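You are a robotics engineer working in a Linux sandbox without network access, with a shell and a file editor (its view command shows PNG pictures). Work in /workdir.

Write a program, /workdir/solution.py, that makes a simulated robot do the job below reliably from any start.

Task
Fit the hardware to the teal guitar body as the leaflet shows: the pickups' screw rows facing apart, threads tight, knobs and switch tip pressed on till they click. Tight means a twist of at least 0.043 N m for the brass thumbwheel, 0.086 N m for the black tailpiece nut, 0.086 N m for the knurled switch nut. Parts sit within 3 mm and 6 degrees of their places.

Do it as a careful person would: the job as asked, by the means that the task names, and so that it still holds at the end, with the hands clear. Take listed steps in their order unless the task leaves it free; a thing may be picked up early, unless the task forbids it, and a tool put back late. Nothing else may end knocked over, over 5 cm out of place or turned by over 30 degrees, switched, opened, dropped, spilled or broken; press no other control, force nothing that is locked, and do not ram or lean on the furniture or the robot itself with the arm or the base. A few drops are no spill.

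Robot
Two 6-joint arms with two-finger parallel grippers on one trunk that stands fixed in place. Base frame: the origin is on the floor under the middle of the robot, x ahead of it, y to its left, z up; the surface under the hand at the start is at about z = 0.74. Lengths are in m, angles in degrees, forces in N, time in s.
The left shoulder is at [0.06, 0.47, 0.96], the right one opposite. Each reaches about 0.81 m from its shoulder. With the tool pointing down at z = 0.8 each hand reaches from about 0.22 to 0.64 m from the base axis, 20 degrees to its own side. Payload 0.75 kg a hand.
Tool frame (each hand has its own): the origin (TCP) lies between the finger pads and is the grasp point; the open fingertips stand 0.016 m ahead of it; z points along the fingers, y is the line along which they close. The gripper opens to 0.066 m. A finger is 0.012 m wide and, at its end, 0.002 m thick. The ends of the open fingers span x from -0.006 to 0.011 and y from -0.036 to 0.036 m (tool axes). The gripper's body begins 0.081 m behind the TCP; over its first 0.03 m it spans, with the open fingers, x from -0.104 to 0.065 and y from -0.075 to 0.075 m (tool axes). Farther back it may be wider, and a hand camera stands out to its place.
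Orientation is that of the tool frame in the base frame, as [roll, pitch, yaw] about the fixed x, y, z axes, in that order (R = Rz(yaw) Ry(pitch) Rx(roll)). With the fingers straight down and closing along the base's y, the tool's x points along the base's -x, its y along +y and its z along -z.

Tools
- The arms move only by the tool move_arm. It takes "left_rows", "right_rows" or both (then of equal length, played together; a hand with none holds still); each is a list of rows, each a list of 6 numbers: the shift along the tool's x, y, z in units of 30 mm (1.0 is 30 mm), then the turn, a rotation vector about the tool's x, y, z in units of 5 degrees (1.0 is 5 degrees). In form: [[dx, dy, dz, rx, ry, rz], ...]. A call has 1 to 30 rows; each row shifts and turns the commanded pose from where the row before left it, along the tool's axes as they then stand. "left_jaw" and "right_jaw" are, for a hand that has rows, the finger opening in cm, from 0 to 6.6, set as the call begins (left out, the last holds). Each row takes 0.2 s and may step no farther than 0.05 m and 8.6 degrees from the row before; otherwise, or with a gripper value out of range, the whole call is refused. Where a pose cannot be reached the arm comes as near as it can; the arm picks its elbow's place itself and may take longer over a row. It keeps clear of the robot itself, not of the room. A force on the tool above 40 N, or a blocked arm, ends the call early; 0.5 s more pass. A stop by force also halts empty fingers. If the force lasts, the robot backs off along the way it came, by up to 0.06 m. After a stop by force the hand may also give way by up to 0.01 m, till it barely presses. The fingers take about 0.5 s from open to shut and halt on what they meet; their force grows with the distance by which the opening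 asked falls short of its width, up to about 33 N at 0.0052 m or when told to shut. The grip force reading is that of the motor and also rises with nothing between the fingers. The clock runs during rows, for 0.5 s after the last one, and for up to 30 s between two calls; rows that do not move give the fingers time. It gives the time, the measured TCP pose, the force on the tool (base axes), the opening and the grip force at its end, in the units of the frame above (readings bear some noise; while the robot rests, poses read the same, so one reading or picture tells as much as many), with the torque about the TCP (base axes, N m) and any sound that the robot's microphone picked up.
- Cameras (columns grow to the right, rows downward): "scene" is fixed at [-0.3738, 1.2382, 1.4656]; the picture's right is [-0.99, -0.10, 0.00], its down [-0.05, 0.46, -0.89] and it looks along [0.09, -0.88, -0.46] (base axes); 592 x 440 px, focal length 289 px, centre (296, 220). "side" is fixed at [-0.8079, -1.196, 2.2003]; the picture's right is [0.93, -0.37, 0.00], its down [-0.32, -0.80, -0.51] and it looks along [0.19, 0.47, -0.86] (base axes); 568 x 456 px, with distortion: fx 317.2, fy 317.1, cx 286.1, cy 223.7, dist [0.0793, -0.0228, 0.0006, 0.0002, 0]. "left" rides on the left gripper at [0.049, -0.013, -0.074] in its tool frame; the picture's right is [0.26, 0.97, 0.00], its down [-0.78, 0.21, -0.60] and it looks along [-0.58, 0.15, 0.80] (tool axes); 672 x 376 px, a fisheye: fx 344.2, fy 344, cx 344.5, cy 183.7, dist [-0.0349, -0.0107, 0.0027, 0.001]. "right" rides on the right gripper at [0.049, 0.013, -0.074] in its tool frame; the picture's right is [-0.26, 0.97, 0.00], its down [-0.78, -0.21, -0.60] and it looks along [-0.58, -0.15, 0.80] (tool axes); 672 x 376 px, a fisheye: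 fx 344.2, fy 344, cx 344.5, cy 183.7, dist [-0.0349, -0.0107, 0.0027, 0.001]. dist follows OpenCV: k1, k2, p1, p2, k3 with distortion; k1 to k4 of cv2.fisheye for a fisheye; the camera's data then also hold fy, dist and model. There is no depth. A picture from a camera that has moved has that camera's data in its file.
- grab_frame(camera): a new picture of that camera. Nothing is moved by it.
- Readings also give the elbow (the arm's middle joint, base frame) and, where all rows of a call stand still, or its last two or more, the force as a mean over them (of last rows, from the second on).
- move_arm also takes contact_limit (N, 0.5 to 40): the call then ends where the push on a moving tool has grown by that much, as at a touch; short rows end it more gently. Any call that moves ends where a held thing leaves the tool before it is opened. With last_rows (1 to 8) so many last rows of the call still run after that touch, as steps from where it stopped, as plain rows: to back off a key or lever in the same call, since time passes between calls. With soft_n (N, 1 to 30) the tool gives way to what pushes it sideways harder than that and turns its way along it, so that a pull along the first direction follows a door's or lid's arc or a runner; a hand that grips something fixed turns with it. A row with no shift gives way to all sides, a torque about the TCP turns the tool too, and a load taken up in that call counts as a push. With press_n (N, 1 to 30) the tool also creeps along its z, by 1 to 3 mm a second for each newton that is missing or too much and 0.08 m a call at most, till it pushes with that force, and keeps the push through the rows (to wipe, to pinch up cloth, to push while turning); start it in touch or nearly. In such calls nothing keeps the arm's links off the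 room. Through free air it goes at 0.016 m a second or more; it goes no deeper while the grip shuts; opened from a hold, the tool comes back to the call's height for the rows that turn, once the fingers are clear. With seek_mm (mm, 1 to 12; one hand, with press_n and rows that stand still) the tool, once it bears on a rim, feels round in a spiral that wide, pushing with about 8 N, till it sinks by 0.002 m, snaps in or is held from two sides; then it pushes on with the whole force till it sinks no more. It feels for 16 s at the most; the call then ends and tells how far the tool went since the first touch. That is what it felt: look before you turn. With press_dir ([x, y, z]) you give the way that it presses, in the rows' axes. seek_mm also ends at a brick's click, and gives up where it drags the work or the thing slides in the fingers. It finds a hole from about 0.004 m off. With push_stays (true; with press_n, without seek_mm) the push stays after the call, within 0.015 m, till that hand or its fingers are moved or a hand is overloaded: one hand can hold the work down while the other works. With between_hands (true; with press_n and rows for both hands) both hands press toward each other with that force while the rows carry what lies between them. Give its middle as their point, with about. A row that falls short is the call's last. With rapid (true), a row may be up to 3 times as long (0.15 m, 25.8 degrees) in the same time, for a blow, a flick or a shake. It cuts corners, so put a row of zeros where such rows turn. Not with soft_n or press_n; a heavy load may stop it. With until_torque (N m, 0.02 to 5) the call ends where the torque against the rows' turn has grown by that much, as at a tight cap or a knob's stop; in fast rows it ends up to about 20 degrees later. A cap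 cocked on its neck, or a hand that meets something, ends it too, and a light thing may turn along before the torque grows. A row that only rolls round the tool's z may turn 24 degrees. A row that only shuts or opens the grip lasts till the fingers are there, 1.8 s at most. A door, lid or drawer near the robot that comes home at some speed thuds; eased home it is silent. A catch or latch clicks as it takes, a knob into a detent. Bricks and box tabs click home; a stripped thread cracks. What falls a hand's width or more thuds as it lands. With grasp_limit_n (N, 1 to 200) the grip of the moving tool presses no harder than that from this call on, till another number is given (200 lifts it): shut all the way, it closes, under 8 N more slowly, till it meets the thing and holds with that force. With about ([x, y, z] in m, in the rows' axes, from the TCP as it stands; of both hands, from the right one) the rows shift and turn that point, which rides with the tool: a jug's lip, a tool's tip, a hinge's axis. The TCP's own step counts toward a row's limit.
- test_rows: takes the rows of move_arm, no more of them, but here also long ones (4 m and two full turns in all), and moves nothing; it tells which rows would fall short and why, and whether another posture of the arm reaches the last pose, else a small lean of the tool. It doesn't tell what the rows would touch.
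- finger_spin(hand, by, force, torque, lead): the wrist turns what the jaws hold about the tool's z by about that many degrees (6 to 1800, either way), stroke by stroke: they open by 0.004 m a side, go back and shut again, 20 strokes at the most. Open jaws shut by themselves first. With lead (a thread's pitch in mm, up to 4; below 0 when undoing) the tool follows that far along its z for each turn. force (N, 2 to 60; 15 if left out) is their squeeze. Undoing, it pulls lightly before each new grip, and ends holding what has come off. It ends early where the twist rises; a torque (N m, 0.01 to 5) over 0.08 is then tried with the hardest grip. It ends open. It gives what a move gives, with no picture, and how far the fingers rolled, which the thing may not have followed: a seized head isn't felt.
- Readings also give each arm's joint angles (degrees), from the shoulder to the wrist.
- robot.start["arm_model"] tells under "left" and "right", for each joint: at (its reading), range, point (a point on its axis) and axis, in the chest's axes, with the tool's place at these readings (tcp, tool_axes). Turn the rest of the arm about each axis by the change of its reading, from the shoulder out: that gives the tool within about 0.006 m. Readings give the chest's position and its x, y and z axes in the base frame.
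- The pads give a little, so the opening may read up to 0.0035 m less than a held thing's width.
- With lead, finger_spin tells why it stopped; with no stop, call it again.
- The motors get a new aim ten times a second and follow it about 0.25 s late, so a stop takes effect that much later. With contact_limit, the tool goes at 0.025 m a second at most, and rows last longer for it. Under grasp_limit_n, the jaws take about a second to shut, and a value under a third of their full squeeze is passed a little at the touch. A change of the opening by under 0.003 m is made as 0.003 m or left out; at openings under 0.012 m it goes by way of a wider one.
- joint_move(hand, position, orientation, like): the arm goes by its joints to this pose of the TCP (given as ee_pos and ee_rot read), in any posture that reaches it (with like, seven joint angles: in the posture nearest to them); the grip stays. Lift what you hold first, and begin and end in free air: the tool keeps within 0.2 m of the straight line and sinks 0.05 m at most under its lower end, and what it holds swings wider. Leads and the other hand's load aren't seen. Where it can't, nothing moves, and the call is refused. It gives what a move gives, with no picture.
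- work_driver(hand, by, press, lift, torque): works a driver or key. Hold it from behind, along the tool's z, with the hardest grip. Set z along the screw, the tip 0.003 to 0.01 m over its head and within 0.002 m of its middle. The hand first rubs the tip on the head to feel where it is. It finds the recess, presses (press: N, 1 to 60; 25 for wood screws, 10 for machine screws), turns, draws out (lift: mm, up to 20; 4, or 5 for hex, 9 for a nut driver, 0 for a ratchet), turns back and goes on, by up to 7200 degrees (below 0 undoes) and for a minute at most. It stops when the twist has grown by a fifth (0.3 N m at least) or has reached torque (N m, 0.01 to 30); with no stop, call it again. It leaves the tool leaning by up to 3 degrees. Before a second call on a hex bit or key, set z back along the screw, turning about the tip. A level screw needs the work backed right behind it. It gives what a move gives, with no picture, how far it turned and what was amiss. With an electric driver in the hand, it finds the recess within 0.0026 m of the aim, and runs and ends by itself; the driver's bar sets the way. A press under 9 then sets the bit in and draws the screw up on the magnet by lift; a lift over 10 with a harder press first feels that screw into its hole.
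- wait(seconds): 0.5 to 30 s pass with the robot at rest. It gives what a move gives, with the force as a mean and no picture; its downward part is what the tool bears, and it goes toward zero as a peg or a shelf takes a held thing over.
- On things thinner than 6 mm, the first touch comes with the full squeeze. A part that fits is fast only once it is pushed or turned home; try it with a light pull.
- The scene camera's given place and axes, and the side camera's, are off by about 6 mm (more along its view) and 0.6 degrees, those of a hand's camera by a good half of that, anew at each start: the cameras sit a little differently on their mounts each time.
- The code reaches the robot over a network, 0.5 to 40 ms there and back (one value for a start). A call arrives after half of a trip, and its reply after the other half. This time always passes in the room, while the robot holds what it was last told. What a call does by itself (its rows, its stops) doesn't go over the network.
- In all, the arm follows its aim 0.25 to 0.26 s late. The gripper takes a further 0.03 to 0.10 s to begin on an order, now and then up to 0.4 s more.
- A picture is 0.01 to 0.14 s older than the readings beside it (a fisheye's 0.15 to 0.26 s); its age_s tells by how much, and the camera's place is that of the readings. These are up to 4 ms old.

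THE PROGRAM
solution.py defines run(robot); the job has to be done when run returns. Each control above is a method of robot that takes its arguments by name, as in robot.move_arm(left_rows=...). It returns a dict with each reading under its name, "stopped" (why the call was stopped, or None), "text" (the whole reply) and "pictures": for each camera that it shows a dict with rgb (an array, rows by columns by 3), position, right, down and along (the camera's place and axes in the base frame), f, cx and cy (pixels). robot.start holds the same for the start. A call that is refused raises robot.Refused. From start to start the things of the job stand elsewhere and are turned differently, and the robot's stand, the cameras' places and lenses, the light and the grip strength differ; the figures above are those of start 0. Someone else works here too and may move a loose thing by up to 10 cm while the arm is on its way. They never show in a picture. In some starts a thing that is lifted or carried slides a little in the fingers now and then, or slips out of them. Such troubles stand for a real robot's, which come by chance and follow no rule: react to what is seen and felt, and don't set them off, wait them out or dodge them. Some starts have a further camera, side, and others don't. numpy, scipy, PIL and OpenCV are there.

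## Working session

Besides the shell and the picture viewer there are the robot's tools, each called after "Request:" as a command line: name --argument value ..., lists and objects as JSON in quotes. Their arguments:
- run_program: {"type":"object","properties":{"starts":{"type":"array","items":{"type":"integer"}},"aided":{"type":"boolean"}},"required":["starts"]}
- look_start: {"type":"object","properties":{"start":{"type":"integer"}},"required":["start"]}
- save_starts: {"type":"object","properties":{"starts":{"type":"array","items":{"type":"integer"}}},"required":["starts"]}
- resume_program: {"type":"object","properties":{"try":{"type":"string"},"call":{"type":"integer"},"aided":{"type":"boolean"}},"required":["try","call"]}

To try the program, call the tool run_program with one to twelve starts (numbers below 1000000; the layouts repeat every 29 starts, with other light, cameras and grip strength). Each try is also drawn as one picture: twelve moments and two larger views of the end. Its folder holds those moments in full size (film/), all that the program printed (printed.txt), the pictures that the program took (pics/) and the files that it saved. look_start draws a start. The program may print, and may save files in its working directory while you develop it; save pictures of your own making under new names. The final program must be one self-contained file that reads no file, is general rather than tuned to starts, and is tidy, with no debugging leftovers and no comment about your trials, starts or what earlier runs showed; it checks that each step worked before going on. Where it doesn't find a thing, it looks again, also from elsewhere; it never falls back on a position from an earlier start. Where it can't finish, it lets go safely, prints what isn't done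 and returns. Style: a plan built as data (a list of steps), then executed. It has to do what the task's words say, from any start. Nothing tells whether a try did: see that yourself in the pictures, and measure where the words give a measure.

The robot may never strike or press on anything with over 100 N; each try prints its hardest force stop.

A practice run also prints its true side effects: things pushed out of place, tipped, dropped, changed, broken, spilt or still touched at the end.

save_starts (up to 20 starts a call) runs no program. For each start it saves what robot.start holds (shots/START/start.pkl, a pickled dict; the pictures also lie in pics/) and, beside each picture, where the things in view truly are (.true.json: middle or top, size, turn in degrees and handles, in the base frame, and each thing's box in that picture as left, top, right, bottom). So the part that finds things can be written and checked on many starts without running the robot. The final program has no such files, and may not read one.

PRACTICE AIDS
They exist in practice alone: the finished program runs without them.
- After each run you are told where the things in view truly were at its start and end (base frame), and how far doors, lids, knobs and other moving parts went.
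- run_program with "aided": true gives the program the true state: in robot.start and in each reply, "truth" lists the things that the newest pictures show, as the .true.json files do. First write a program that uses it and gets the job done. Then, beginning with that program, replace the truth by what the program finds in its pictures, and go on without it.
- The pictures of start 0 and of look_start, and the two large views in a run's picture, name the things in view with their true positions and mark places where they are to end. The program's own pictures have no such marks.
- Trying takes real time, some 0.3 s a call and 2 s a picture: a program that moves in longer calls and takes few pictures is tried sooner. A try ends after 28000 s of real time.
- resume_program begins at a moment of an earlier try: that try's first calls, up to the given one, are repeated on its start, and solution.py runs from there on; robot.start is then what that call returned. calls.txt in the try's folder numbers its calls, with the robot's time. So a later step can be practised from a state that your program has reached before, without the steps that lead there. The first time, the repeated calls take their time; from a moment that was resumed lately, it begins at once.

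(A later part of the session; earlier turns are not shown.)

```bash
cd /workdir; cat dev/src/j_fit.py; cat dev/x7.py dev/hooks.py dev/go.sh dev/S.sh dev/v.py dev/lib.py
```

```text
# ---------------------------------------------------------------- fitting

def seated(found, place, allowance=0.0):
    """Whether a part seen at one pose sits at another, or by no more than an allowance above it."""
    x, y, z, _, _, angle = offset(place, found)
    return np.hypot(x, y) < 2.2 and z < 2.5 + allowance and tilt(found) < 4 and abs(angle) < 4


class Fitter(Handler):
    """Carries out the steps of the plan."""

    def insert(self, arm, thing, place, step):
        """Lowers a held part into its place as far as it slides; where it lands on a rim, feels about and then looks again."""
        deep, arm.clicked = max(step.entry - 4, step.floor), False
        for attempt in range(3):
            seen = self.hover(arm, thing, place, step.entry + 14, step.host)
            if not seen or arm.solve(self.holding_at(thing, place, step.entry))[1] > REACH + 6:
                raise Trouble(f"the {thing.kind.name} lies badly in the fingers")
            arm.move(self.holding_at(thing, place, step.entry + 6), step=6)
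            arm.settle(self.holding_at(thing, place, step.entry + 2), across=0.4, height=1.0, tries=6)
            log('    over', offset(self.body @ place, arm.tool @ thing.held), state(arm))  # dev
            arm.settle(self.holding_at(thing, place, deep), across=1.5, height=1.0)
            log('    in', offset(self.body @ place, arm.tool @ thing.held), state(arm))  # dev
            self.check_grip(arm, thing)
            if self.height(arm, thing, place) > (step.entry + deep) / 2:
                self.look(arm)  # dev
                if not arm.send([arm.aim] * 2, press_n=4, seek_mm=2 + attempt, press_dir=(-arm.tool[2, :3]).tolist()):
                    arm.anchor()
                log('    seek', offset(self.body @ place, arm.tool @ thing.held), state(arm))  # dev
                arm.bear(0, 2)
                self.check_grip(arm, thing)
            if step.push and arm.clicked:
                return
            if self.height(arm, thing, place) < step.entry - 1:
                arm.settle(self.holding_at(thing, place, step.floor - 0.5), across=2.5, height=1.0, tries=3)
                log('    down', offset(self.body @ place, arm.tool @ thing.held), state(arm))  # dev
                arm.anchor()
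                self.check_grip(arm, thing)
            if step.push and arm.clicked or self.entered(arm, thing, place, step):
                return
        raise Trouble(f"the {thing.kind.name} would not go into its place")

    def entered(self, arm, thing, place, step):
        """Whether a held part has gone in. A nut goes in too little to tell, so it is turned onto its thread and given a light pull."""
        if apart(arm.tool @ thing.held, self.body @ place) > 3.5:
            return False
        if step.torque and step.entry - step.floor < 4:
            axis = shift(*(arm.tool @ thing.held)[:3, 3])
            tools = [raised(axis @ turn(z=-angle), -1.5) @ inverse(axis) @ arm.tool for angle in (7, 14, 21)]
            arm.follow([arm.solve(tool)[0] for tool in tools], free=False)
            level = arm.tool[2, 3]
            log('    turned', offset(self.body @ place, arm.tool @ thing.held), state(arm))  # dev
            arm.bear(-4, 4)
            log('    pulled', offset(self.body @ place, arm.tool @ thing.held), state(arm))  # dev
            self.check_grip(arm, thing)
            if arm.tool[2, 3] > level + 6:
                return False
            arm.bear(0, 2)
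            thing.turned = 21.0
            return True
        return self.height(arm, thing, place) < step.floor + min(4, (step.entry - step.floor) * 0.6)

    def over(self, arm, thing):
        """The most upright pose in which the tool reaches around a round part."""
        heading = bearing(thing.pose[:3, 3] - arm.shoulder) - bearing(thing.pose[:2, 0])
        leaning = np.array([thing.pose @ pinch(thing.kind, heading, lean, axial=True) for lean in range(0, 41, 2)])
        return leaning[np.isfinite(arm.effort(leaning)).argmax()]

    def stance(self, arm, thing, rise):
        """Where the hand stands to turn a part, and between which angles its last joint can then roll.

        The pads lie beside the wrist's axis, so only short strokes hold a part in their middle; the deepest grip needs that.
        """
        kind, relief, tool = thing.kind, self.relief(thing), raised(self.over(arm, thing), rise)
        angles = np.arange(-156, 157, 3) * -arm.side
        tools = np.array([tool @ turn(z=arm.side * (angle - arm.solve(tool)[0][5])) for angle in angles])
        margin = min(rise, 2.5)
        room = np.minimum(*(relief.clearance(tools @ shift(x=-3), kind.width + spare, thing.pose[2, 3] + 1 + margin) for spare in (0, 8)))
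        runs = ndimage.label(ndimage.binary_erosion(room > margin, iterations=2, border_value=1) & (abs(tools[:, 2, 1]) < 0.14))[0]
        if not runs.any():
            raise Hopeless(f"there is no room to turn the {kind.name}")
        run = np.flatnonzero(runs == np.bincount(runs)[1:].argmax() + 1)
        run = run if rise else run[abs(run - run.mean()) < 12.1]
        centre = shift(*-3 * tools[run, :3, 0].mean(0)) @ tools[run[len(run) // 2]]
        return centre, angles[run[-1]], angles[run[0]]

    def strokes(self, arm, thing, step, rise):
        """Turns a part stroke by stroke, gripping it by rise over its deepest grip; yields how far each got and whether it met the twist."""
        kind, leeway = thing.kind, min(6 - rise, 2.4)
        centre, start, end = self.stance(arm, thing, rise)
        sweep = abs(end - start)
        log('    strokes', start, end, 'lean %.0f' % (180 - tilt(centre)), 'rise', rise, 'leeway %.1f' % leeway)  # dev
        above = centre @ shift(z=kind.grip + rise - kind.height - step.floor * max(1 - thing.turned / step.thread, 0) - 4)
        arm.move(above, jaw=kind.width + 9)
        arm.settle(above, across=1.2, height=3, tries=2)
        arm.settle(centre, across=1.0, height=leeway - 0.4)
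        arm.roll(start, 0, until_torque=0.3)
        for _ in range(90):
            arm.settle(centre, across=2, height=leeway, tries=5)
            if np.linalg.norm(arm.miss(centre)) > 4.5:
                raise Trouble(f"the fingers did not get around the {kind.name}")
            before, slow = arm.joints[5], thing.turned + sweep > 0.8 * step.thread
            stopped = arm.roll(end, 4, min(sweep / 8, 8) if slow else 20, jaw=0, until_torque=1.25 * step.torque, free=False)
            stroke, tight = abs(arm.joints[5] - before), bool(stopped) and "torque" in stopped
            thing.turned += stroke * self.gripping(arm, kind)
            log('    stroke', round(thing.turned), 'T' * tight, -arm.miss(centre), arm.torques()[5].round(2), state(arm))  # dev
            yield stroke / min(sweep, 55), tight
            arm.roll(start, 2, jaw=kind.width + 8, until_torque=0.3)
        raise Trouble(f"the {kind.name} does not turn")

    def screw(self, arm, thing, step):
        """Runs a part down its thread with a high grip, then tightens it with a deep one till the twist has risen in three strokes running."""
        kind = thing.kind
        if thing.turned < 0.6 * step.thread and not thing.firm:
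            for _, tight in self.strokes(arm, thing, step, step.high_grip):
                if tight or thing.turned > 0.7 * step.thread or not self.gripping(arm, kind):
                    break
            arm.set_jaw(kind.width + 8, 3)
            self.back_off(arm, thing, step.floor * max(1 - thing.turned / step.thread, 0))
        for share, tight in self.strokes(arm, thing, step, 0):
            if not self.gripping(arm, kind):
                thing.escapes += 1
                if thing.turned < 360 or thing.escapes % 3 == 0:
                    thing.turned, thing.firm = 0.0, 0
                raise Trouble(f"the fingers lost the {kind.name}")
            thing.firm = (thing.firm + 1 if share < 0.72 else 1) if tight else 0
            if thing.firm >= 3:
                break
            if thing.turned > 1.7 * step.thread and not tight:
                thing.turned, thing.spins = 0.0, True
                raise Trouble(f"the {kind.name} is not on its thread")
        arm.set_jaw(kind.width + 8, 3)
        self.back_off(arm, thing)

    def press(self, arm, tool):
        """Pushes down harder and harder, until there is a click or the fingers slip past a pose."""
        for force in (9, 12, 14, 16, 18, 20):
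            if arm.clicked or arm.push > 31 or arm.miss(tool)[2] > 4 or arm.bear(force, 3):
                break
            log('    press', force, -arm.miss(tool), state(arm))  # dev
        arm.bear(0)

    def thumb(self, arm, thing, step):
        """Presses a part home with the ends of the shut fingers."""
        axes, arm.clicked = self.over(arm, thing)[:3, :3], False
        lowest = 3.5 - 3.5 * np.clip(axes[2, 0] / 0.15, -1, 1)
        tool = pose(apply(thing.pose, [0, 0, thing.kind.height]), axes) @ shift(-lowest, 0, -FINGERTIP)
        arm.travel(raised(tool, 16), jaw=0, rest=2)
        arm.settle(raised(tool, step.floor + 3), across=0.8, height=1.0)
        arm.settle(tool, across=2, height=1.0, tries=2)
        self.press(arm, tool)
        thing.clicked = arm.clicked
        arm.move(raised(arm.tool, 10), step=5)
        if not thing.clicked:
            raise Trouble(f"the {thing.kind.name} did not click")

    def examine(self, arm, thing, step):
        """Looks at a part's place from one side and then from another; yields the views so far."""
        point, views = thing.pose[:3, 3], []
        tools = [tool for tool in (vantage(arm, point, 135, heading) for heading in (0, 70, -70)) if tool is not None]
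        close = np.linalg.norm(arm.tool[:3, 3] - point) < 60
        first = arm.within_reach(arm.tool @ shift(x=15, z=-45)) if close else tools[0]
        for tool in (first, min(tools, key=lambda tool: tool[:3, 0] @ first[:3, 0])):
            arm.travel(tool, jaw=OPEN, rest=1)
            picture, body = self.look(arm), self.body
            self.locate_body(picture, thing.pose[:3, 3], step.host)
            for earlier, _, _ in views:
                earlier.camera = self.body @ inverse(body) @ earlier.camera
            views.append((*self.view_of(picture, thing), thing.kind.edges))
            yield views

    def review(self, arm, thing, step):
        """Checks that a part lies in its place; where the pictures are not clear, a felt twist or a click is proof enough."""
        kind = thing.kind
        for views in self.examine(arm, thing, step):
            found = fit(views, thing.pose, (1, 1, 3, 2, 2, 1.5) if kind.period else (1, 1, 3, 1, 1, 0.1), (12, 8, 5, 3, 2))
            note('released', views[-1][0], kind, thing.pose, found)  # dev
            if found.quality > 0.45 and seated(found.pose, thing.pose):
                x, y, _, _, _, angle = offset(thing.pose, found.pose)
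                if kind in (RING, PANEL):
                    thing.pose = thing.pose @ shift(x, y) @ turn(z=angle)
                return
        if thing.turned < 0.9 * step.thread and (found.quality > 0.6 or not (step.torque or thing.clicked)):
            thing.turned, thing.firm = 0.0, 0
            raise Trouble(f"the {kind.name} does not sit in its place")

    def relocate(self, thing, step):
        """Looks where a part is after a mishap: in or on its place, or anywhere else."""
        kind, seat = thing.kind, self.seat_of(step)
        if apart(thing.pose, self.body @ seat) < 20 and not kind.righted:
            last = inverse(self.body) @ thing.pose
            place = nearest_alike(kind, seat, last)
            thing.pose, thing.aboard = self.body @ place, True
            arm = self.nearer_arm(thing.pose[:3, 3])
            self.take_turn(arm)
            if thing.turned:
                next(self.examine(arm, thing, step))
                thing.started = True
                return thing
            *_, views = self.examine(arm, thing, step)
            guesses = [raised(place, height) for height in (0, step.floor, step.entry)] + [last]
            guesses += [raised(place, step.entry / 2) @ turn(x=angle) for angle in (-12, 12) if kind.period]
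            fits = [fit(views, self.body @ guess, (3, 3, 4, 6, 6, 4 if kind.period else 0.1), (16, 12, 8, 5, 3, 2)) for guess in guesses]
            found = max(fits, key=lambda each: each.matched)
            note('relocated', views[-1][0], kind, thing.pose, found)  # dev
            if found.quality > 0.5:
                if step.torque:
                    thing.started = apart(found.pose, thing.pose) < 5.5 and not thing.spins
                else:
                    thing.started = seated(found.pose, thing.pose, step.floor if step.push and not thing.clicked else 0)
                if not thing.started:
                    thing.pose, thing.clicked, thing.spins = found.pose, False, False
                return thing
        self.things.remove(thing)
        likely = [thing.pose] if thing.source is None else [thing.pose, self.body @ thing.source]
        return self.find(step.kind, likely)

    def seat_of(self, step):
        if step.host is None:
            return step.seat
        return inverse(self.body) @ next(thing for thing in self.things if thing.kind is step.host and thing.fitted).pose @ step.seat

    def fit_part(self, thing, step):
        if step.draw:
            self.draw_near(step.seat)
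        if not thing.started:
            arm, place = self.bring(thing, self.seat_of(step), step)
            self.insert(arm, thing, place, step)
            if step.springs:
                self.press(arm, self.holding_at(thing, place, 0))
            thing.clicked = step.push and arm.clicked
            self.let_go(arm, thing, place)
            self.back_off(arm, thing, step.floor)
        if step.torque:
            self.screw(self.busy, thing, step)
        if step.push and not thing.clicked:
            self.thumb(self.busy, thing, step)
        if step.torque or not thing.started:
            self.review(self.busy, thing, step)
        thing.fitted = True

    def carry_out(self, step):
        """Fits the next part, starting over where something goes wrong."""
        thing = self.loose(step.kind)
        for attempt in range(10):
            try:
                if thing not in self.things:
                    thing = self.find(step.kind)
                elif attempt:
                    thing = self.relocate(thing, step)
                return self.fit_part(thing, step)
            except (Trouble, ValueError, LookupError, cv2.error) as trouble:
                print(f"{step.title}: {trouble}")
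                log('' if isinstance(trouble, Trouble) else 'BUG ' + __import__('traceback').format_exc())  # dev
                log('TROUBLE', trouble, state(self.busy))  # dev
                self.free_hand(thing)
        raise Hopeless(f"the {step.kind.name} could not be fitted")
import traceback
def drop(s,step,lean,axis):
    """Takes a part, tilts it and lets it fall; then looks at it from several sides."""
    thing=s.loose(step.kind);k=thing.kind
    leg=best_leg(s.arms,s.relief(thing),k,thing.pose,lambda arm:alike(k,raised(thing.pose,60),arm))
    arm=leg.arm;s.take_turn(arm)
    seen=nearest_alike(k,s.inspect(arm,thing,leg.start@leg.approach),leg.start);s.pick(thing,leg,seen)
    spot=min(s.vacant(thing) or [seen[:3,3]],key=lambda p:np.linalg.norm(p-[400,-330*arm.side,740])) if k.radius<20 else seen[:3,3]
    here=arm.tool;best=None
    for a in (lean,lean-8,lean-16):
      for h in range(0,360,30):
        for sg in (1,-1):
            t=tool_pose(spot*[1,1,0]+[0,0,TABLE+k.height/2+16+lean*.35],h)@(turn(y=sg*a) if axis=='y' else turn(x=sg*a));e=arm.effort(t)
            if np.isfinite(e) and (best is None or e<best[0]):best=(e,t)
      if best:break
    arm.travel(best[1],s.hang(thing),rest=1);arm.set_jaw(k.width+14,6);thing.pose,thing.held=arm.tool@thing.held,None
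    log('  dropped',k.name,state(arm));s.free_hand();s.robot.wait(seconds=4)
    def truth():return [(t['centre'],t['tilt']) for t in LAST[0].get('truth') or [] if t['name'].endswith(k.name.split()[-1])]
    for attempt in range(4):
        try:
            s.things.remove(thing);thing=s.find(k,[thing.pose]);log('  found',key(thing.kind),thing.pose[:3,3],truth())
            arm,place=s.bring(thing,PLAN[11].seat@step.seat if step.host else step.seat,step);log('  BROUGHT',truth());s.free_hand(thing);s.look(arm);log('  after',truth());thing.fitted=True;return
        except Trouble as e:log('TROUBLE',e,truth());s.free_hand(thing)
def run(robot):
    s=Fitter(Counted(robot),[x.kind for x in PLAN]);n=int(os.getcwd().split('start')[-1])
    todo=TODO.get(n,range(len(PLAN)))
    if RESUME:restore(s,'/workdir/runs/'+RESUME);s.arms[0].anchor();s.arms[1].anchor();log('== saved stock')
    else:s.calibrate();s.take_stock();save(s,'stock')
    fails=[]
    for i in todo:
        if isinstance(i,tuple):
            log('DROP',i)
            try:drop(s,PLAN[i[0]],*i[1:])
            except Exception as e:
                log('FAILED',i,traceback.format_exc())
                try:s.free_hand()
                except Exception:pass
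                for t in s.things:t.held=None
            continue
        st=PLAN[i];log('STEP',i,st.title,'t%.0f'%s.busy.reply['t'])
        try:
            s.carry_out(st)
        except Exception as e:
            log('FAILED',i,e if isinstance(e,(Trouble,Hopeless)) else traceback.format_exc());fails.append(i)
            try:s.free_hand()
            except Exception:pass
            for t in s.things:t.held=None
            if len(fails)>2:break
        log('  truth',truth_of(s,st.kind.name.split()[-1]));save(s,i)
    for a in s.arms:a.park()
    log('END fails',fails,'t%.0f'%LAST[0].get('t',0))


import pickle,time,os
np.set_printoptions(precision=2,suppress=True,linewidth=200)
TRUTH={};COUNT=[0];LOG=open('log.txt','w',buffering=1);CALLS=[0];LAST=[None]
def key(k): return k.name if not k.righted else key(k.righted[0])+'L'
def log(*a): print(*a,file=LOG)
class Counted:
    def __init__(s,robot): s.r=robot;s.start=robot.start;s.Refused=robot.Refused;LAST[0]=robot.start
    def __getattr__(s,n):
        def f(**k):
            CALLS[0]+=1;r=getattr(s.r,n)(**k);LAST[0]=r
            x=[l for l in r.get('text','').split('\n') if l.strip() and not l.startswith(('t:','left_','right_','chest ','left joints','right joints','stops so far'))]
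            if x and n!='grab_frame':log('        #%d >>'%CALLS[0],' | '.join(x)[:260])
            for t in r.get('truth') or []:TRUTH[t['name'],tuple(t['centre'])]=t
            return r
        return f
def keep(p,tag=''):
    COUNT[0]+=1;arm=p.arm;g=LAST[0];p.n=COUNT[0]
    pickle.dump(dict(pic=g['pictures'][arm.name],truth=g.get('truth'),hand=arm.name,read={k:v for k,v in arm.reply.items() if k not in('pictures','truth')},zero=arm.zero,base=arm.base,mount=arm.mount,tint=arm.tint),open(f'{COUNT[0]:03d}{arm.name[0]}.pkl','wb'))
def state(a):
    r=a.reply;x=''
    return 't%.0f #%d gap %.1f ff %.0f F %s %s'%(r['t'],CALLS[0],a.gap,r[a.name+'_finger_force'],np.round(r[a.name+'_contact_force']),' '.join(x).replace('\n','; ')[:200])
def note(tag,p,kind,T,f,axes=None):
    e=offset(T,f.pose)
    if axes is not None:R=axes[:3,:3].T@T[:3,:3];e=np.r_[R@e[:3],R@e[3:]]
    log('    %s p%d'%(tag,p.n),kind.name,e.round(1),'%d/%d'%(f.matched,f.seen))
    pickle.dump((key(kind),f.pose,p.arm.base.copy()),open(f'{p.n:03d}_{tag[:3]}.fit','wb'))
def truth_of(shop,word):
    T=LAST[0].get('truth') or [];b=[t for t in T if 'body' in t['name']]
    B=shift(b[0]['centre'][0]*1000,b[0]['centre'][1]*1000,TOP)@turn(z=b[0]['yaw']) if b else shop.body
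    return [(apply(inverse(B),np.array(t['centre'])*1000).round().tolist(),[round(z*1000-TOP) for z in t['foot_top_z']],t['yaw'],t['tilt']) for t in T if t['name'].endswith(word) and t['centre'][2]>.77]
KINDS_={key(k):k for k in [*globals().copy().values(),*sum(ATTITUDES.values(),[])] if isinstance(k,Kind)}
def save(shop,name):
    pickle.dump(dict(spots=shop.spots,body=shop.body,calls=CALLS[0],count=COUNT[0],arms=[{k:getattr(a,k) for k in('zero','base','mount','tint','aim','sense')} for a in shop.arms],
        things=[{**t.__dict__,'kind':key(t.kind)} for t in shop.things]),open(f'state_{name}.pk','wb'));log('== saved',name,'call',CALLS[0])
def restore(shop,f):
    d=pickle.load(open(f,'rb'));shop.body=d['body'];shop.spots=d.get('spots',[]);CALLS[0]=d['calls'];COUNT[0]=d['count']
    for a,v in zip(shop.arms,d['arms']):a.__dict__.update(v)
    shop.things=[Thing(**{**t,'kind':KINDS_[t['kind']]}) for t in d['things']]
TRACE=open('trace.txt','w',buffering=1);_send=Arm.send
def traced(self,aims,jaw=None,free=True,**o):
    a0=self.aim;r=_send(self,aims,jaw,free,**o)
    print('#%d'%CALLS[0],self.name[0],len(aims),jaw,{k:v for k,v in o.items() if k!='press_dir'},'from',a0,'to',aims[-1] if len(aims) else '','q',self.joints,'felt',self.felt_aim(),'new',self.aim,'xyz',self.tool[:3,3],'F',np.round(self.reply[self.name+'_contact_force']),file=TRACE)
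    return r
Arm.send=traced
#!/bin/bash
# go.sh TODO-dict [resume-file] [experiment]
cd /workdir; echo "TODO=$1;RESUME='$2';EXPERIMENT='$3'" > /tmp/cfg.py; dev/mk.sh dev/hooks.py /tmp/cfg.py dev/x7.py
#!/bin/bash
# S.sh run step [drop-pattern]
awk -v s="$2" '/^STEP/{on=($2==s)} on' /workdir/runs/$1/log.txt | sed -E 's/(left|right) joints allow[^]]*\]( \| )?//;s/stops so far[^|]*(\| )?//' | grep -v '>> *$' | grep -v "${3:-      steer}" | sed 's/  */ /g;s/\[ /[/g;s/ \]/]/g;s/; the commanded.*//' | cut -c1-170
from lib import *
import os
key=lambda k:k.name if not k.righted else key(k.righted[0])+'L'
KINDS_={key(k):k for k in [*globals().copy().values(),*sum(ATTITUDES.values(),[])] if isinstance(k,Kind)}
# v.py cols scale run n n n ; scale>=2 crops around the fitted thing
ims=[];names=[];sc=float(sys.argv[2])
for a in sys.argv[3:]:
    if not a.isdigit():run='runs/'+a;continue
    f=glob.glob('%s/%03d[lr].pkl'%(run,int(a)))[0];p=getpic(f);E=None;X=apply(p.tool,[0,0,12])
    for g in glob.glob('%s/%03d_*.fit'%(run,int(a))):
        n,T,p.arm.base=load(g);p.place();E=np.vstack([e[:,:3] for l,e in KINDS_[n].edges(T,p)])[::2];X=apply(T,[0,0,KINDS_[n].height/2])
    if sc>=1.5:im=crop(p,X,int(180/sc),sc,E)
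    else:im=dots(p,E,im=p.d['pic']['rgb'].copy()) if E is not None else p.d['pic']['rgb'].copy()
    ims.append(im);names.append(run[5:]+'/'+a)
mont(ims,'pics/a.png',int(sys.argv[1]),sc if sc<1.5 else 1,names)
import glob,pickle,sys
sys.path.insert(0,'/workdir/dev')
from mont import mont
log=lambda *a:None
exec(compile(''.join(open(f).read() for f in sorted(glob.glob('/workdir/dev/src/*.py'))),'/workdir/solution.py','exec'))
np.set_printoptions(precision=2,suppress=True,linewidth=200)
def load(f): return pickle.load(open(f,'rb'))
class Fake:
    def __init__(s,start): s.start=start
def dots(pic,edges,sc=1,im=None,col=(255,0,0),hid=False):
    if im is None:
        im=np.clip(pic.rgb,0,255).astype(np.uint8)
        if hid: im[pic.hidden>0,2]=140
        if sc!=1: im=cv2.resize(im,None,fx=sc,fy=sc,interpolation=cv2.INTER_CUBIC)
    for p in pic.project(edges[:,:3]):
        if np.all(abs(p)<2000):cv2.circle(im,tuple(np.round(((p+.5)*sc-.5)*16).astype(int)),8,col,-1,cv2.LINE_AA,4)
    return im
def getpic(f,cal=None):
    d=load(f);arm=Arm(Fake(d['read']),d['hand'])
    arm.zero,arm.base,arm.mount=cal['arms'][d['hand']] if cal else (d['zero'],d['base'],d['mount'])
    arm.tint=d.get('tint',arm.tint);p=Picture(arm,d['pic']);p.d=d;p.f=f;return p
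def crop(p,X,half,sc,edges=None,gamma=1):
    c=p.project(np.array(X,float));x,y=np.round(c).astype(int)-half;M=np.array([[sc,0,-x*sc+(sc-1)/2],[0,sc,-y*sc+(sc-1)/2]],float)
    im=cv2.warpAffine(((p.d['pic']['rgb']/255.)**gamma*255).astype(np.uint8),M,(int(2*half*sc),int(2*half*sc)),flags=cv2.INTER_CUBIC)
    if edges is not None:
        for q in p.project(edges[:,:3])@M[:,:2].T+M[:,2]:
            if abs(q).max()<3000:cv2.circle(im,tuple(np.round(q*16).astype(int)),10,(255,0,0),-1,cv2.LINE_AA,4)
    return im
```

```bash
cd /workdir; cat /tmp/m2.py; cat solution.py | tail -40; ls runs | tail -20; cat dev/mk.sh; cat dev/sub.py
```

```text
exec(open('/workdir/dev/lib.py').read())
from scipy.optimize import minimize
M=load('runs/030_start117/map.pk')
T=np.array([m[1] if m[0]=='right' else np.diag([1,-1,1,1.])@m[1]@np.diag([1,-1,1,1.]) for m in M]);B=np.array(['short' in m[3] for m in M])
def clear(p,T):
    S=p[2:].reshape(-1,4);P=T[:,:3,:3]@S[:,:3].T+T[:,:3,3:]
    dx,dz=P[:,0]-p[0],P[:,2]-p[1]
    return (np.hypot(np.maximum(dx,0),np.maximum(dz,0))+np.minimum(np.maximum(dx,dz),0)-S[:,3]).min(1)
rng=np.random.default_rng(0)
for n in(1,2,3,4):
    best=None
    for k in range(12):
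        p=np.r_[170,800,np.c_[rng.normal(0,30,n),rng.normal(0,10,n),rng.uniform(-200,-20,n),rng.uniform(40,90,n)].ravel()]
        r=minimize(lambda p:np.logaddexp(0,np.where(B,1,-1)*clear(p,T)/2).sum(),p,method='BFGS')
        if best is None or r.fun<best.fun:best=r
    c=clear(best.x,T);print(n,round(best.fun),((c<0)!=B).sum(),best.x.round(),'worst blocked',np.sort(c[B])[-5:].round(),'worst free',np.sort(c[~B])[:5].round())
    return 't%.0f #%d gap %.1f ff %.0f F %s %s'%(r['t'],CALLS[0],a.gap,r[a.name+'_finger_force'],np.round(r[a.name+'_contact_force']),' '.join(x).replace('\n','; ')[:200])
def note(tag,p,kind,T,f,axes=None):
    e=offset(T,f.pose)
    if axes is not None:R=axes[:3,:3].T@T[:3,:3];e=np.r_[R@e[:3],R@e[3:]]
    log('    %s p%d'%(tag,p.n),kind.name,e.round(1),'%d/%d'%(f.matched,f.seen))
    pickle.dump((key(kind),f.pose,p.arm.base.copy()),open(f'{p.n:03d}_{tag[:3]}.fit','wb'))
def truth_of(shop,word):
    T=LAST[0].get('truth') or [];b=[t for t in T if 'body' in t['name']]
    B=shift(b[0]['centre'][0]*1000,b[0]['centre'][1]*1000,TOP)@turn(z=b[0]['yaw']) if b else shop.body
    return [(apply(inverse(B),np.array(t['centre'])*1000).round().tolist(),[round(z*1000-TOP) for z in t['foot_top_z']],t['yaw'],t['tilt']) for t in T if t['name'].endswith(word) and t['centre'][2]>.77]
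KINDS_={key(k):k for k in [*globals().copy().values(),*sum(ATTITUDES.values(),[])] if isinstance(k,Kind)}
def save(shop,name):
    pickle.dump(dict(spots=shop.spots,body=shop.body,calls=CALLS[0],count=COUNT[0],arms=[{k:getattr(a,k) for k in('zero','base','mount','tint','aim','sense')} for a in shop.arms],
        things=[{**t.__dict__,'kind':key(t.kind)} for t in shop.things]),open(f'state_{name}.pk','wb'));log('== saved',name,'call',CALLS[0])
def restore(shop,f):
    d=pickle.load(open(f,'rb'));shop.body=d['body'];shop.spots=d.get('spots',[]);CALLS[0]=d['calls'];COUNT[0]=d['count']
    for a,v in zip(shop.arms,d['arms']):a.__dict__.update(v)
    shop.things=[Thing(**{**t,'kind':KINDS_[t['kind']]}) for t in d['things']]
TRACE=open('trace.txt','w',buffering=1);_send=Arm.send
def traced(self,aims,jaw=None,free=True,**o):
    a0=self.aim;r=_send(self,aims,jaw,free,**o)
    print('#%d'%CALLS[0],self.name[0],len(aims),jaw,{k:v for k,v in o.items() if k!='press_dir'},'from',a0,'to',aims[-1] if len(aims) else '','q',self.joints,'felt',self.felt_aim(),'new',self.aim,'xyz',self.tool[:3,3],'F',np.round(self.reply[self.name+'_contact_force']),file=TRACE)
    return r
Arm.send=traced
def run(robot):
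    rng=np.random.default_rng(0);out=[]
    for name in('right','left'):
        a=Arm(robot,name);o=Arm(robot,'left' if name=='right' else 'right');o.park();a.travel(tool_pose((380,-150*a.side,900),30*a.side),rest=2);a.anchor()
        n=0
        while n<(700 if name=='right' else 250):
            p=np.array([rng.uniform(200,370),rng.uniform(-520,120)*a.side,rng.choice([rng.uniform(750,830),rng.uniform(750,900)])])
            t=tool_pose(p,rng.uniform(0,360),rng.uniform(0,50)*(rng.random()<.8),rng.uniform(0,360))
            q,span=a.solve(t);w=p-HAND*t[:3,2]
            if span>596 or (q<JOINT_RANGE[:,0]).any() or (q>JOINT_RANGE[:,1]).any() or w[0]>300:continue
            path=[a.forward(a.aim+(q-a.aim)*s) for s in np.linspace(0,1,5)]
            rows=[(offset(u,v)/[30,30,30,5,5,5]).tolist() for u,v in zip(path,path[1:])]
            try:r=robot.test_rows(**{name+'_rows':rows});txt=r['text'] if isinstance(r,dict) else str(r)
            except robot.Refused as e:txt='REFUSED '+str(e)
            out.append((name,t,q,txt));n+=1
    pickle.dump(out,open('map.pk','wb'));print(len(out))
026_start7
027_start105
027_start106
027_start107
027_start113
027_start87
027_start88
027_start90
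027_start94
028_start88
029_start117
029_start123
029_start128
029_start129
029_start130
029_start134
029_start135
029_start138
029_start142
030_start117
#!/bin/bash
cd /workdir; cat dev/src/*.py "$@" > solution.py; python3 -c "import ast;ast.parse(open('solution.py').read())"
def sub(f,a,b,n=1):
    f=f if '/' in f else '/workdir/dev/src/'+[x for x in __import__('os').listdir('/workdir/dev/src') if x.startswith(f+'_')][0]
    s=open(f).read();assert (s.count(a)==1 if n==1 else s.count(a)>=1),(f,s.count(a),a);open(f,'w').write(s.replace(a,b))
```

```bash
cd /workdir; dev/S.sh 029_start142 7; dev/S.sh 029_start142 8; dev/S.sh 029_start142 11 | head -50
```

```text
STEP 7 tailpiece t896
 leg left relay cost 14.3 lean 35 t896 #471 gap 66.0 ff 0 F [13. -9. -4.] 
 inspect p105 tailpiece [-0.2 1. -0. -0. -0. 0.4] 46/46
 at [-0.1 0.28 -0.79 -0.43 0.16 -0.22] t908 #476 gap 32.0 ff 0 F [-22. 2. 5.] 
 shut [0.69 -0.07 -0.12 -0.15 0.36 -0.03] t910 #477 gap 18.2 ff 27 F [-9. 0. 3.] 
 #478 >> stopped in row 8 (left hand): the held thing left the tool

TROUBLE the left arm was stopped on its way: stopped in row 8 (left hand): the held thing left the tool
 body [-0. -0. 0. 0. 0. 0.] 0 0
 spot tailpiece 0.50 0.13L 0.04 0.03L 0.03L 0.01L
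 body [-0. -0. 0. 0. 0. 0.] 0 0
 body [-0. -0. 0. 0. 0. 0.] 0 0
 identify tailpiece 0 0.86 [782.71 357.99 740.] 38.27663670878061 [107, 108]
 leg left relay cost 19.1 lean 35 t928 #487 gap 66.0 ff 0 F [28. -3. -3.] 
 inspect p109 tailpiece [-0.2 0.4 0.7 -0. -0. -0.4] 67/67
 at [-0.17 0.56 -0.08 -0.35 -0.25 0.06] t939 #493 gap 45.9 ff 0 F [-6. -0. 2.] 
 shut [-0.04 -0.49 -0.15 -0.26 -0.26 0.23] t941 #494 gap 16.8 ff 27 F [2. -1. 1.] 
 #495 >> stopped in row 6 (left hand): the held thing left the tool

TROUBLE the left arm was stopped on its way: stopped in row 6 (left hand): the held thing left the tool
 body [-0. -0. 0. 0. 0. 0.] 0 0
 spot tailpiece 0.71 0.13L 0.08 0.06 0.05L 0.04L
 body [-0. -0. 0. 0. 0. 0.] 0 0
 leg left relay cost 23.1 lean 42 t957 #503 gap 66.0 ff 0 F [-24. 3. 2.] 
 inspect p112 tailpiece [1.1 1.3 -0.1 0.1 -0. 0.1] 92/92
 at [-2.54 -0.27 0.81 0.26 -0.11 0.1] t974 #514 gap 55.1 ff 0 F [13. -4. -1.] 
 shut [-2.23 -1.29 1.21 0.18 -0.19 -0.15] t976 #515 gap 16.8 ff 27 F [-7. 1. 1.] 
 body [0.58 1.5 1.82 0.07 -0. 0.02] 97 109
 in hand p113 tailpiece [6.9 -0. 3.2 -0.1 -0.4 0.3] 30/33
 put [-1.18 -1.94 4.42 -0.91 0.1 -0.2] t990 #522 gap 16.8 ff 27 F [-9. 8. 17.] 
 leg left last cost 0.3 lean 0 t993 #524 gap 22.8 ff 0 F [8. -4. -10.] 
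 body [0.39 0.55 -1.23 -0.04 0.01 0.33] 55 59
 inspect p114 tailpiece [-0.6 5.9 -0.2 0. -0. -0.7] 5/48

TROUBLE the tailpiece is not where it was t1001 #527 gap 65.7 ff 0 F [-13. 5. 0.] 
 body [-0.18 -0.86 1.25 0.08 -0.02 -0.42] 111 118
 spot tailpiece 0.44LB 0.28LB 0.18L 0.17LB 0.16B 0.14L
 body [0.41 0.4 -1.26 -0.03 -0.01 0.22] 36 41
 body [-0.45 -0.56 0.21 0.01 0.01 0.04] 94 109
 body [-0.18 -0.04 -0.23 0.08 -0.07 -0.15] 97 106
 identify tailpiece 1 0.63 [502.12 253.94 787.] 68.3747503667999 [116, 117, 118]
 leg left last cost 9.7 lean 14 t1017 #536 gap 65.7 ff 0 F [-18. 6. -0.] 
 body [-0.03 0.3 -0.1 0.01 -0. -0.14] 41 43
 inspect p119 tailpiece [0.4 -0.7 -2.2 -0. -0.6 0.5] 193/173
 at [0.05 0.27 0.45 0.19 -0.09 -0.07] t1029 #542 gap 21.8 ff 0 F [-8. 3. -0.] 
 shut [-0.42 1.22 0.55 -0.08 -0.19 0.05] t1030 #543 gap 13.2 ff 27 F [-5. 4. -0.] 
 body [-0.3 -0.31 0.26 0.01 0.02 -0.22] 4 6
 in hand p120 tailpiece [1.8 0.2 0. -0.5 1.7 -0.2] 163/170
 put [6.24 -3.56 7.23 -0.57 -0.53 -0.29] t1040 #548 gap 13.2 ff 27 F [-10. 7. 25.] 
 leg left last cost 0.3 lean 0 t1042 #550 gap 21.1 ff 0 F [10. -8. -9.] 
 body [0.68 -0.5 0.16 0.05 0.07 0.12] 67 71
 inspect p121 tailpiece [6.4 -4.2 -0.1 0. -0. -1.6] 16/92

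TROUBLE the tailpiece is not where it was t1047 #552 gap 66.0 ff 0 F [13. -6. -4.] 
 body [-0.58 0.44 -0.21 0.01 0.02 0.16] 92 97
 spot tailpiece 0.42LB 0.27LB 0.16LB 0.14B 0.13B 0.13LB
 body [0.43 0.42 -0.77 -0.02 -0.01 -0.09] 43 45
 body [-0.39 -1.3 0.34 -0.02 0. 0.04] 85 94
 body [-0.38 0.19 0.25 0.09 0. -0.31] 87 95
 identify tailpiece 1 0.49 [512.01 268.3 787.] 57.640150641426594 [123, 124, 125]
 leg left last cost 7.3 lean 0 t1062 #561 gap 66.0 ff 0 F [-10. 4. 2.] 
 body [1. 0.44 -0.67 0.06 0.07 0.05] 47 52
 inspect p126 tailpiece [-0.9 2.4 -0.4 -0.1 -0.5 0.2] 217/186
 at [0.92 -0. -0.35 -0.09 -0.88 -0.23] t1072 #566 gap 30.0 ff 0 F [2. 0. 4.] 
 shut [0.91 0.2 -0.07 -0.19 -0.88 -0.13] t1074 #567 gap 13.2 ff 27 F [1. -0. 7.] 
 body [-0.89 0.17 -0.11 -0. -0. 0.04] 8 8
 in hand p127 tailpiece [1.5 -0.3 -3.4 -1.2 -16.1 1.3] 157/196
 put [4.14 -1.74 1.74 0.31 -0.83 1.21] t1084 #573 gap 13.2 ff 26 F [-18. 17. 12.] 
 leg left last cost 0.0 lean 0 t1087 #575 gap 20.8 ff 0 F [-11. 16. 3.] 
 body [3.03 -0.47 -0.21 0.07 0.12 -0.15] 75 81
 inspect p128 tailpiece [4.6 -1.6 0.1 0. -0. -4.6] 11/92

TROUBLE the tailpiece is not where it was t1091 #577 gap 66.0 ff 0 F [12. -7. -3.] 
 body [-0.24 0.15 0.05 0.01 0.03 0.23] 87 94
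 spot tailpiece 0.40LB 0.30LB 0.21LB 0.19L 0.15L 0.12LB
 body [0.94 0.71 -1.03 -0.03 -0. 0.12] 41 45
 body [-0.88 -1.13 0.87 -0.07 0.03 -0.17] 88 98
 body [-0.02 0.01 0.21 0.04 0.03 -0.05] 83 95
 identify tailpiece 1 0.63 [518.15 271.99 787.] 67.33586340304913 [130, 131, 132]
 leg left last cost 7.3 lean 1 t1107 #586 gap 66.0 ff 0 F [-18. 7. 1.] 
 body [0.14 0.42 -0.65 0. -0. -0.21] 19 26
 inspect p133 tailpiece [-0.4 -0.5 -0.8 0. -0.5 0.4] 239/190
 at [-0.99 0.06 0.52 -0.1 -0.33 0.05] t1117 #591 gap 30.0 ff 0 F [-14. 7. 2.] 
 shut [-1.39 0.11 0.29 -0.1 -0.43 0.15] t1119 #592 gap 13.2 ff 27 F [-6. 2. 4.] 
 body [0.29 -1.17 0.49 0. 0.05 0.01] 20 20
 in hand p134 tailpiece [1.8 0.1 0.5 -0.7 1.3 -0.4] 179/182
 put [2.29 -0.48 1.56 0.07 -0.4 -0.11] t1128 #598 gap 13.2 ff 27 F [-8. 7. 16.] 
 leg left last cost 0.0 lean 0 t1130 #600 gap 21.1 ff 0 F [1. 0. -8.] 
 body [-0.17 0.8 0.69 0.06 0. 0.14] 100 117
 inspect p135 tailpiece [4.5 8.3 0.5 -0. -0. -0.8] 21/80

TROUBLE the tailpiece is not where it was t1134 #602 gap 66.0 ff 0 F [11. -7. -4.] 
 body [-0.18 0.56 -0.13 0.02 0.07 0.06] 100 111
 spot tailpiece 0.36LB 0.28L 0.16L 0.15LB 0.11L 0.11LB
 body [0.41 1.57 -0.96 -0.03 0.02 -0.06] 73 74
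 spot tailpiece 0.28LB 0.18L 0.12LB 0.12LB 0.10L 0.09B
 body [-0.72 -1.44 0.61 -0.02 0. 0.43] 75 90
 spot tailpiece 0.27LB 0.25L 0.19L 0.10L 0.10LB 0.08L
 body [0.42 -0.75 0.04 0. 0. -0.51] 73 86
 spot tailpiece 0.22LB 0.21L 0.08L 0.07B 0.07LB 0.06L
 body [-0. 0.14 0.35 0.11 0.02 0.09] 165 182
 spot tailpiece 0.16LB 0.15L 0.09L 0.08L 0.07LB 0.05LB
 body [0.68 0.69 -0.33 0.08 0.03 0.22] 114 136
 spot tailpiece 0.13LB 0.07LB 0.06L 0.06 0.06L 0.06LB
 body [-0.27 -1.81 0.28 0.02 0.02 -0.19] 119 137
 spot tailpiece 0.18LB 0.13L 0.11L 0.08LB 0.07LB 0.06L
 body [-0.56 2.18 -1.38 -0.04 -0. 0.07] 80 83
 spot tailpiece 0.14L 0.14LB 0.07L 0.06L 0.06LB 0.06LB
 body [-0.75 -2.53 0.32 0.03 -0.05 -0.16] 213 235
 spot tailpiece 0.17LB 0.15L 0.10L 0.08 0.08LB 0.06L
 body [0.36 2.11 -0.32 0.06 -0.19 -0.04] 214 258
 spot tailpiece 0.15LB 0.15L 0.13L 0.09 0.09LB 0.09LB
 spot control panel 0.81 0.11 0.11 0.06 0.05 0.03
 spot pickguard 0.72 0.40 0.26 0.25 0.23 0.20
 spot tailpiece 0.10 0.07 0.07 0.06 0.05 0.03
 spot switch plate 0.93 0.12 0.04
 spot output jack 0.56 0.11 0.10 0.06 0.05 0.04
 spot switch nut 0.86 0.33 0.13 0.11 0.06
 spot tailpiece nut 0.73 0.62 0.15 0.13 0.11 0.07
 spot switch tip 0.78L 0.27 0.20L 0.17 0.09L 0.08L
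 spot knob 0.76 0.71 0.69 0.68 0.21 0.16
 spot tailpiece 0.16LB 0.13L 0.13L 0.12L 0.11L 0.10L
 spot control panel 0.69 0.14 0.07 0.07 0.01 0.00
 spot pickguard 0.60 0.32 0.31 0.26 0.25 0.19
 spot tailpiece 0.09 0.09 0.08 0.07 0.07 0.06
 spot switch plate 0.73 0.17 0.10 0.06 0.03 0.03
 spot output jack 0.53 0.09 0.08 0.05 0.04 0.03
 spot switch nut 0.83 0.24 0.23 0.17 0.15 0.13
 spot tailpiece nut 0.83 0.63 0.12 0.11 0.07 0.07
 spot switch tip 0.81L 0.22 0.14 0.10 0.10L 0.07L
 spot knob 0.70 0.61 0.60 0.54 0.20 0.15
 spot tailpiece 0.22L 0.17L 0.15L 0.15LB 0.12L 0.12L
 spot control panel 0.82 0.12 0.08 0.08 0.05 0.03
 spot pickguard 0.63 0.29 0.23 0.23 0.21 0.20
 spot tailpiece 0.08 0.07 0.05 0.05 0.05 0.02
 spot switch plate 0.82 0.07 0.07 0.05
 spot output jack 0.70 0.10 0.10 0.10 0.07 0.07
 spot switch nut 0.88 0.23 0.20 0.19 0.14 0.10
 spot tailpiece nut 0.81 0.78 0.26 0.12 0.08 0.07
 spot switch tip 0.79L 0.42 0.31 0.23L 0.17L 0.07L
 spot knob 0.84 0.81 0.72 0.68 0.24 0.18
 spot tailpiece 0.15LB 0.11L 0.09L 0.09LB 0.09L 0.08LB
FAILED 7 a tailpiece is nowhere to be seen
 truth [([-159.0, -35.0, 9.0], [0, 19], -121.0, 90)]
== saved 7 call 732
STEP 8 tailpiece nut 1 t1342

TROUBLE no arm can bring the tailpiece nut to its place t1342 #732 gap 66.0 ff 0 F [-10. 2. 1.] 
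 body [0. 0. 0. 0. 0. -0.] 0 0
 spot tailpiece nut 0.69 0.60L 0.23L 0.17 0.16 0.15L
 body [0. 0. 0. 0. 0. -0.] 0 0
 body [0. 0. 0. 0. 0. -0.] 0 0
 body [-0. 0.1 -0.01 -0. -0.01 -0.27] 11 11
 identify tailpiece nut 0 0.86 [655.67 -64.37 740.] 0.0005098791889425308 [198, 199, 200]
 leg right relay cost 12.7 lean 42 t1368 #742 gap 65.7 ff 0 F [10. 6. -4.] 
 inspect p201 tailpiece nut [0.2 0.6 -1.3 -0. 0. 0.] 49/51

TROUBLE no arm can bring the tailpiece nut to its place t1382 #744 gap 65.3 ff 0 F [-13. -9. 7.] 
 body [0. 0. 0. 0. 0. -0.] 0 0
 spot tailpiece nut 0.70 0.59L 0.23L 0.16 0.15L 0.14L
 body [0. 0. 0. 0. 0. -0.] 0 0
 body [0. 0. 0. 0. 0. -0.] 0 0
 body [0. 0.15 -0.02 -0. -0.01 -0.23] 11 11
 identify tailpiece nut 0 0.86 [655.71 -64.62 740.] -0.00030627269986244644 [203, 204, 205]
 leg right relay cost 12.7 lean 42 t1406 #754 gap 65.7 ff 0 F [11. 6. -3.] 
 inspect p206 tailpiece nut [0.1 1. -1.2 0. 0. -0.] 50/51
 at [-0.67 -3.48 -0.4 1.06 -0.54 1.24] t1426 #763 gap 25.1 ff 0 F [-5. -8. 3.] 
 shut [-0.7 0.78 -0.71 0.76 -0.3 0.44] t1428 #764 gap 16.8 ff 26 F [3. -1. 3.] 
 in hand p207 tailpiece nut [0.2 0. 0.4 -0. -0. 0.] 48/58
 body [-2.31 -0.78 -0.13 0.05 0.11 0.6] 54 59
 in hand p208 tailpiece nut [0.3 -0.1 0.2 0. 0.1 -0.] 51/59
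 put [-0.45 1.12 0.18 0.29 0.33 0.35] t1438 #771 gap 16.8 ff 27 F [3. 10. 3.] 
 leg left last cost 0.0 lean 0 t1351 #773 gap 66.0 ff 0 F [10. -2. -2.] 
 body [3.85 0.19 0.64 0.08 0.25 -0.59] 164 185
 inspect p209 tailpiece nut [-0. 0. -0.2 -0. -0. -0.] 44/46
 at [-0.23 -0.02 -0.68 0.23 -0.21 0.26] t1454 #781 gap 34.0 ff 0 F [-7. 8. 2.] 
 shut [-0.98 -0.54 -0.3 0.33 -0.41 0.16] t1456 #782 gap 16.8 ff 27 F [-1. 1. 2.] 
 in hand p210 tailpiece nut [1.8 0. 0.2 0. -0. -0.] 39/47
 body [-1.47 -0.63 -0.95 -0.02 -0.02 -0.02] 69 80
 in hand p211 tailpiece nut [1.6 0. 0.6 0. -0.1 -0.] 33/47
 over [0.32 -0.38 10.64 -0.52 0.09 0.14] t1465 #791 gap 16.8 ff 27 F [4. -3. 3.] 
 in [0.41 0.12 7.03 -0.52 0.08 0.13] t1466 #792 gap 16.8 ff 27 F [-9. 3. 3.] 
 down [0.46 0.24 6.12 -0.52 0.08 0.13] t1467 #793 gap 16.8 ff 27 F [-13. 6. 2.] 
 turned [0.64 0.27 5.51 -0.02 0.11 -21.08] t1470 #795 gap 16.8 ff 27 F [11. -5. -7.] 
 pulled [0.92 0.39 5.6 -0.04 0.02 -21.17] t1471 #796 gap 16.8 ff 27 F [-6. 2. -19.] 
 strokes 156 -156 lean 0 rise 4.5 leeway 1.5
 stroke 332 [-0.33 0.12 -1.69] 0.02 t1490 #809 gap 16.5 ff 28 F [1. -1. 1.] 
 stroke 644 [-0.3 0.03 -0.57] -0.02 t1501 #812 gap 16.8 ff 27 F [-4. 2. 2.] 
 stroke 955 [-0.89 0.27 -1.] 0.01 t1511 #815 gap 16.5 ff 27 F [3. -2. 1.] 
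 stroke 1267 [0.81 -0.13 0.27] -0.06 t1522 #819 gap 16.8 ff 28 F [-10. 4. 0.] 
 stroke 1578 [-1.1 0.37 -1.07] 0.0 t1532 #822 gap 16.8 ff 27 F [7. -4. -1.] 
 strokes 36 -36 lean 0 rise 0 leeway 2.4
 stroke 1649 [-0.48 -2.93 -0.59] -0.09 t1546 #831 gap 16.8 ff 27 F [-7. 3. 5.] 
 stroke 1720 [-0.48 -3.13 -1.2] -0.07 t1551 #833 gap 16.5 ff 27 F [-1. -1. 6.] 
 stroke 1791 [-1.82 -1.2 -0.21] -0.09 t1558 #837 gap 17.2 ff 27 F [11. -7. -0.] 
 stroke 1862 [-0.5 -3.51 1.75] -0.03 t1565 #840 gap 16.5 ff 27 F [-4. -1. 5.] 
 stroke 1935 [-2.04 -1.01 -0.69] -0.06 t1572 #843 gap 16.8 ff 28 F [9. -4. 2.] 
 stroke 2006 [-1.95 -1.55 -0.41] -0.01 t1580 #847 gap 16.8 ff 27 F [-1. -2. 1.] 
 stroke 2077 [-1.76 -1.21 -1.18] -0.03 t1587 #851 gap 16.5 ff 28 F [5. -5. 4.] 
 stroke 2147 [-2.03 -0.78 -1.61] -0.22 t1593 #853 gap 16.5 ff 27 F [-3. -1. 2.] 
 #855 >> stopped in row 9 (left hand): the torque grew by the amount asked
 stroke 2177 T [-1.51 0.32 -1.71] 0.08 t1599 #856 gap 16.5 ff 27 F [-8. 4. -3.] 
 #859 >> stopped in row 9 (left hand): the torque grew by the amount asked
 stroke 2210 T [-0.42 -0.44 -0.03] -0.01 t1606 #860 gap 16.8 ff 27 F [-10. 5. 0.] 
 #862 >> stopped in row 10 (left hand): the torque grew by the amount asked
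 stroke 2242 T [-0.63 -0.22 -0.73] 0.09 t1612 #863 gap 16.5 ff 27 F [-1. 1. 0.] 
 body [-0.56 -0.51 -0.41 0. 0.04 0.11] 45 46
 released p212 tailpiece nut [1.1 0.7 0.3 0.1 0.1 0.] 29/45
 truth [([-110.0, 42.0, 16.0], [9, 22], -40.0, 0)]
== saved 8 call 867
STEP 11 control panel t2018
 leg right relay cost 17.6 lean 41 t1939 #1071 gap 37.6 ff 0 F [10. 3. -1.] 
 #1074 >> right hand out of reach, approached as far as the arm can: row 6 (row 6: the arm would meet the robot's body; short by 0.005 m and 0.0 degrees)
 inspect p231 control panel [2. 0.3 -0.6 0.2 -0.1 0.] 142/147
 #1076 >> right hand out of reach, approached as far as the arm can: row 1 (row 1: the arm would meet the robot's body; short by 0.01 m and 1.0 degrees)
 #1077 >> right hand out of reach, approached as far as the arm can: row 3 (row 3: the arm would meet the robot's body; short by 0.003 m and 0.0 degrees)
 #1078 >> right hand out of reach, approached as far as the arm can: row 1 (row 1: the arm would meet the robot's body; short by 0.003 m and 0.0 degrees)
 at [20.28 2.89 -61.2 -0.13 0.28 -0.21] t2034 #1078 gap 50.5 ff 0 F [-0. -2. 11.] 

TROUBLE the fingers did not get around the control panel t2034 #1078 gap 50.5 ff 0 F [-0. -2. 11.] 
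 body [-0. -0.15 -0.02 -0. 0. -0.04] 2 2
 spot control panel 0.74 0.13 0.13 0.01 0.01 0.00
 leg right relay cost 17.6 lean 41 t2042 #1082 gap 65.3 ff 0 F [-9. -8. -1.] 
 #1083 >> right hand out of reach, approached as far as the arm can: row 27 (row 27: the arm would meet the robot's body; short by 0.007 m and 0.0 degrees)
 inspect p233 control panel [1.2 0.3 -0.5 0.1 -0.1 0.1] 145/146
 #1085 >> right hand out of reach, approached as far as the arm can: row 1 (row 1: the arm would meet the robot's body; short by 0.009 m and 1.0 degrees)
 #1086 >> right hand out of reach, approached as far as the arm can: row 2 (row 2: the arm would meet the robot's body; short by 0.003 m and 0.0 degrees)
 #1087 >> right hand out of reach, approached as far as the arm can: row 4 (row 4: the arm would meet the robot's body; short by 0.003 m and 0.0 degrees)
 at [20.3 -0.01 -60.61 0.24 -0.1 -0.04] t2054 #1087 gap 50.5 ff 0 F [-1. -2. 11.] 

TROUBLE the fingers did not get around the control panel t2054 #1087 gap 50.5 ff 0 F [-1. -2. 11.] 
 body [-0. -0.25 -0.04 -0. 0. -0.09] 3 3
 spot control panel 0.77 0.15 0.13 0.00 0.00
 leg right relay cost 17.6 lean 41 t2062 #1091 gap 65.3 ff 0 F [-7. -6. -0.] 
 #1092 >> right hand out of reach, approached as far as the arm can: row 27 (row 27: the arm would meet the robot's body; short by 0.007 m and 0.0 degrees)
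 inspect p235 control panel [1.4 0.6 -0.4 0.1 -0. -0.1] 139/145
 #1094 >> right hand out of reach, approached as far as the arm can: row 1 (row 1: the arm would meet the robot's body; short by 0.007 m and 1.0 degrees)
 #1095 >> right hand out of reach, approached as far as the arm can: row 1 (row 1: the arm would meet the robot's body; short by 0.003 m and 0.0 degrees)
 #1096 >> right hand out of reach, approached as far as the arm can: row 2 (row 2: the arm would meet the robot's body; short by 0.003 m and 0.0 degrees)
 at [20.24 0.16 -61.49 0.07 0.15 -0.22] t2074 #1096 gap 50.5 ff 0 F [-2. -5. 10.] 

TROUBLE the fingers did not get around the control panel t2074 #1096 gap 50.5 ff 0 F [-2. -5. 10.] 
 body [-0. -0.22 -0.03 -0. 0. -0.07] 3 3
 spot control panel 0.78 0.14 0.13 0.01 0.01 0.00
 leg right relay cost 17.5 lean 41 t2082 #1100 gap 65.3 ff 0 F [-11. -9. -1.] 
 #1101 >> right hand out of reach, approached as far as the arm can: row 27 (row 27: the arm would meet the robot's body; short by 0.005 m and 0.0 degrees)
 inspect p237 control panel [1.8 -0.2 -0.4 0.1 -0. 0.1] 142/146
 #1103 >> right hand out of reach, approached as far as the arm can: row 1 (row 1: the arm would meet the robot's body; short by 0.009 m and 1.0 degrees)
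 #1104 >> right hand out of reach, approached as far as the arm can: row 1 (row 1: the arm would meet the robot's body; short by 0.003 m and 0.0 degrees)
 #1105 >> right hand out of reach, approached as far as the arm can: row 4 (row 4: the arm would meet the robot's body; short by 0.003 m and 0.0 degrees)
 at [19.4 1.93 -61.89 -0.19 -0.01 0.18] t2094 #1105 gap 50.5 ff 0 F [-2. -6. 9.] 

TROUBLE the fingers did not get around the control panel t2094 #1105 gap 50.5 ff 0 F [-2. -6. 9.] 
 body [0. 0.52 0.07 0. -0.01 0.15] 3 3
 spot control panel 0.77 0.14 0.13 0.01 0.00
 leg right relay cost 17.6 lean 41 t2102 #1109 gap 65.3 ff 0 F [-10. -9. -0.] 
 #1110 >> right hand out of reach, approached as far as the arm can: row 27 (row 27: the arm would meet the robot's body; short by 0.008 m and 0.0 degrees)
 inspect p239 control panel [1.2 1. -0.1 0.2 -0.1 0.2] 145/147
 #1112 >> right hand out of reach, approached as far as the arm can: row 1 (row 1: the arm would meet the robot's body; short by 0.01 m and 1.0 degrees)
 #1113 >> right hand out of reach, approached as far as the arm can: row 1 (row 1: the arm would meet the robot's body; short by 0.003 m and 0.0 degrees)
```

```bash
cd /workdir; python3 dev/v.py 4 2 029_start142 105 109 112 113 114 119 120 121 126 127 128 133 134 135 137 138
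```

```text
(no output)
```

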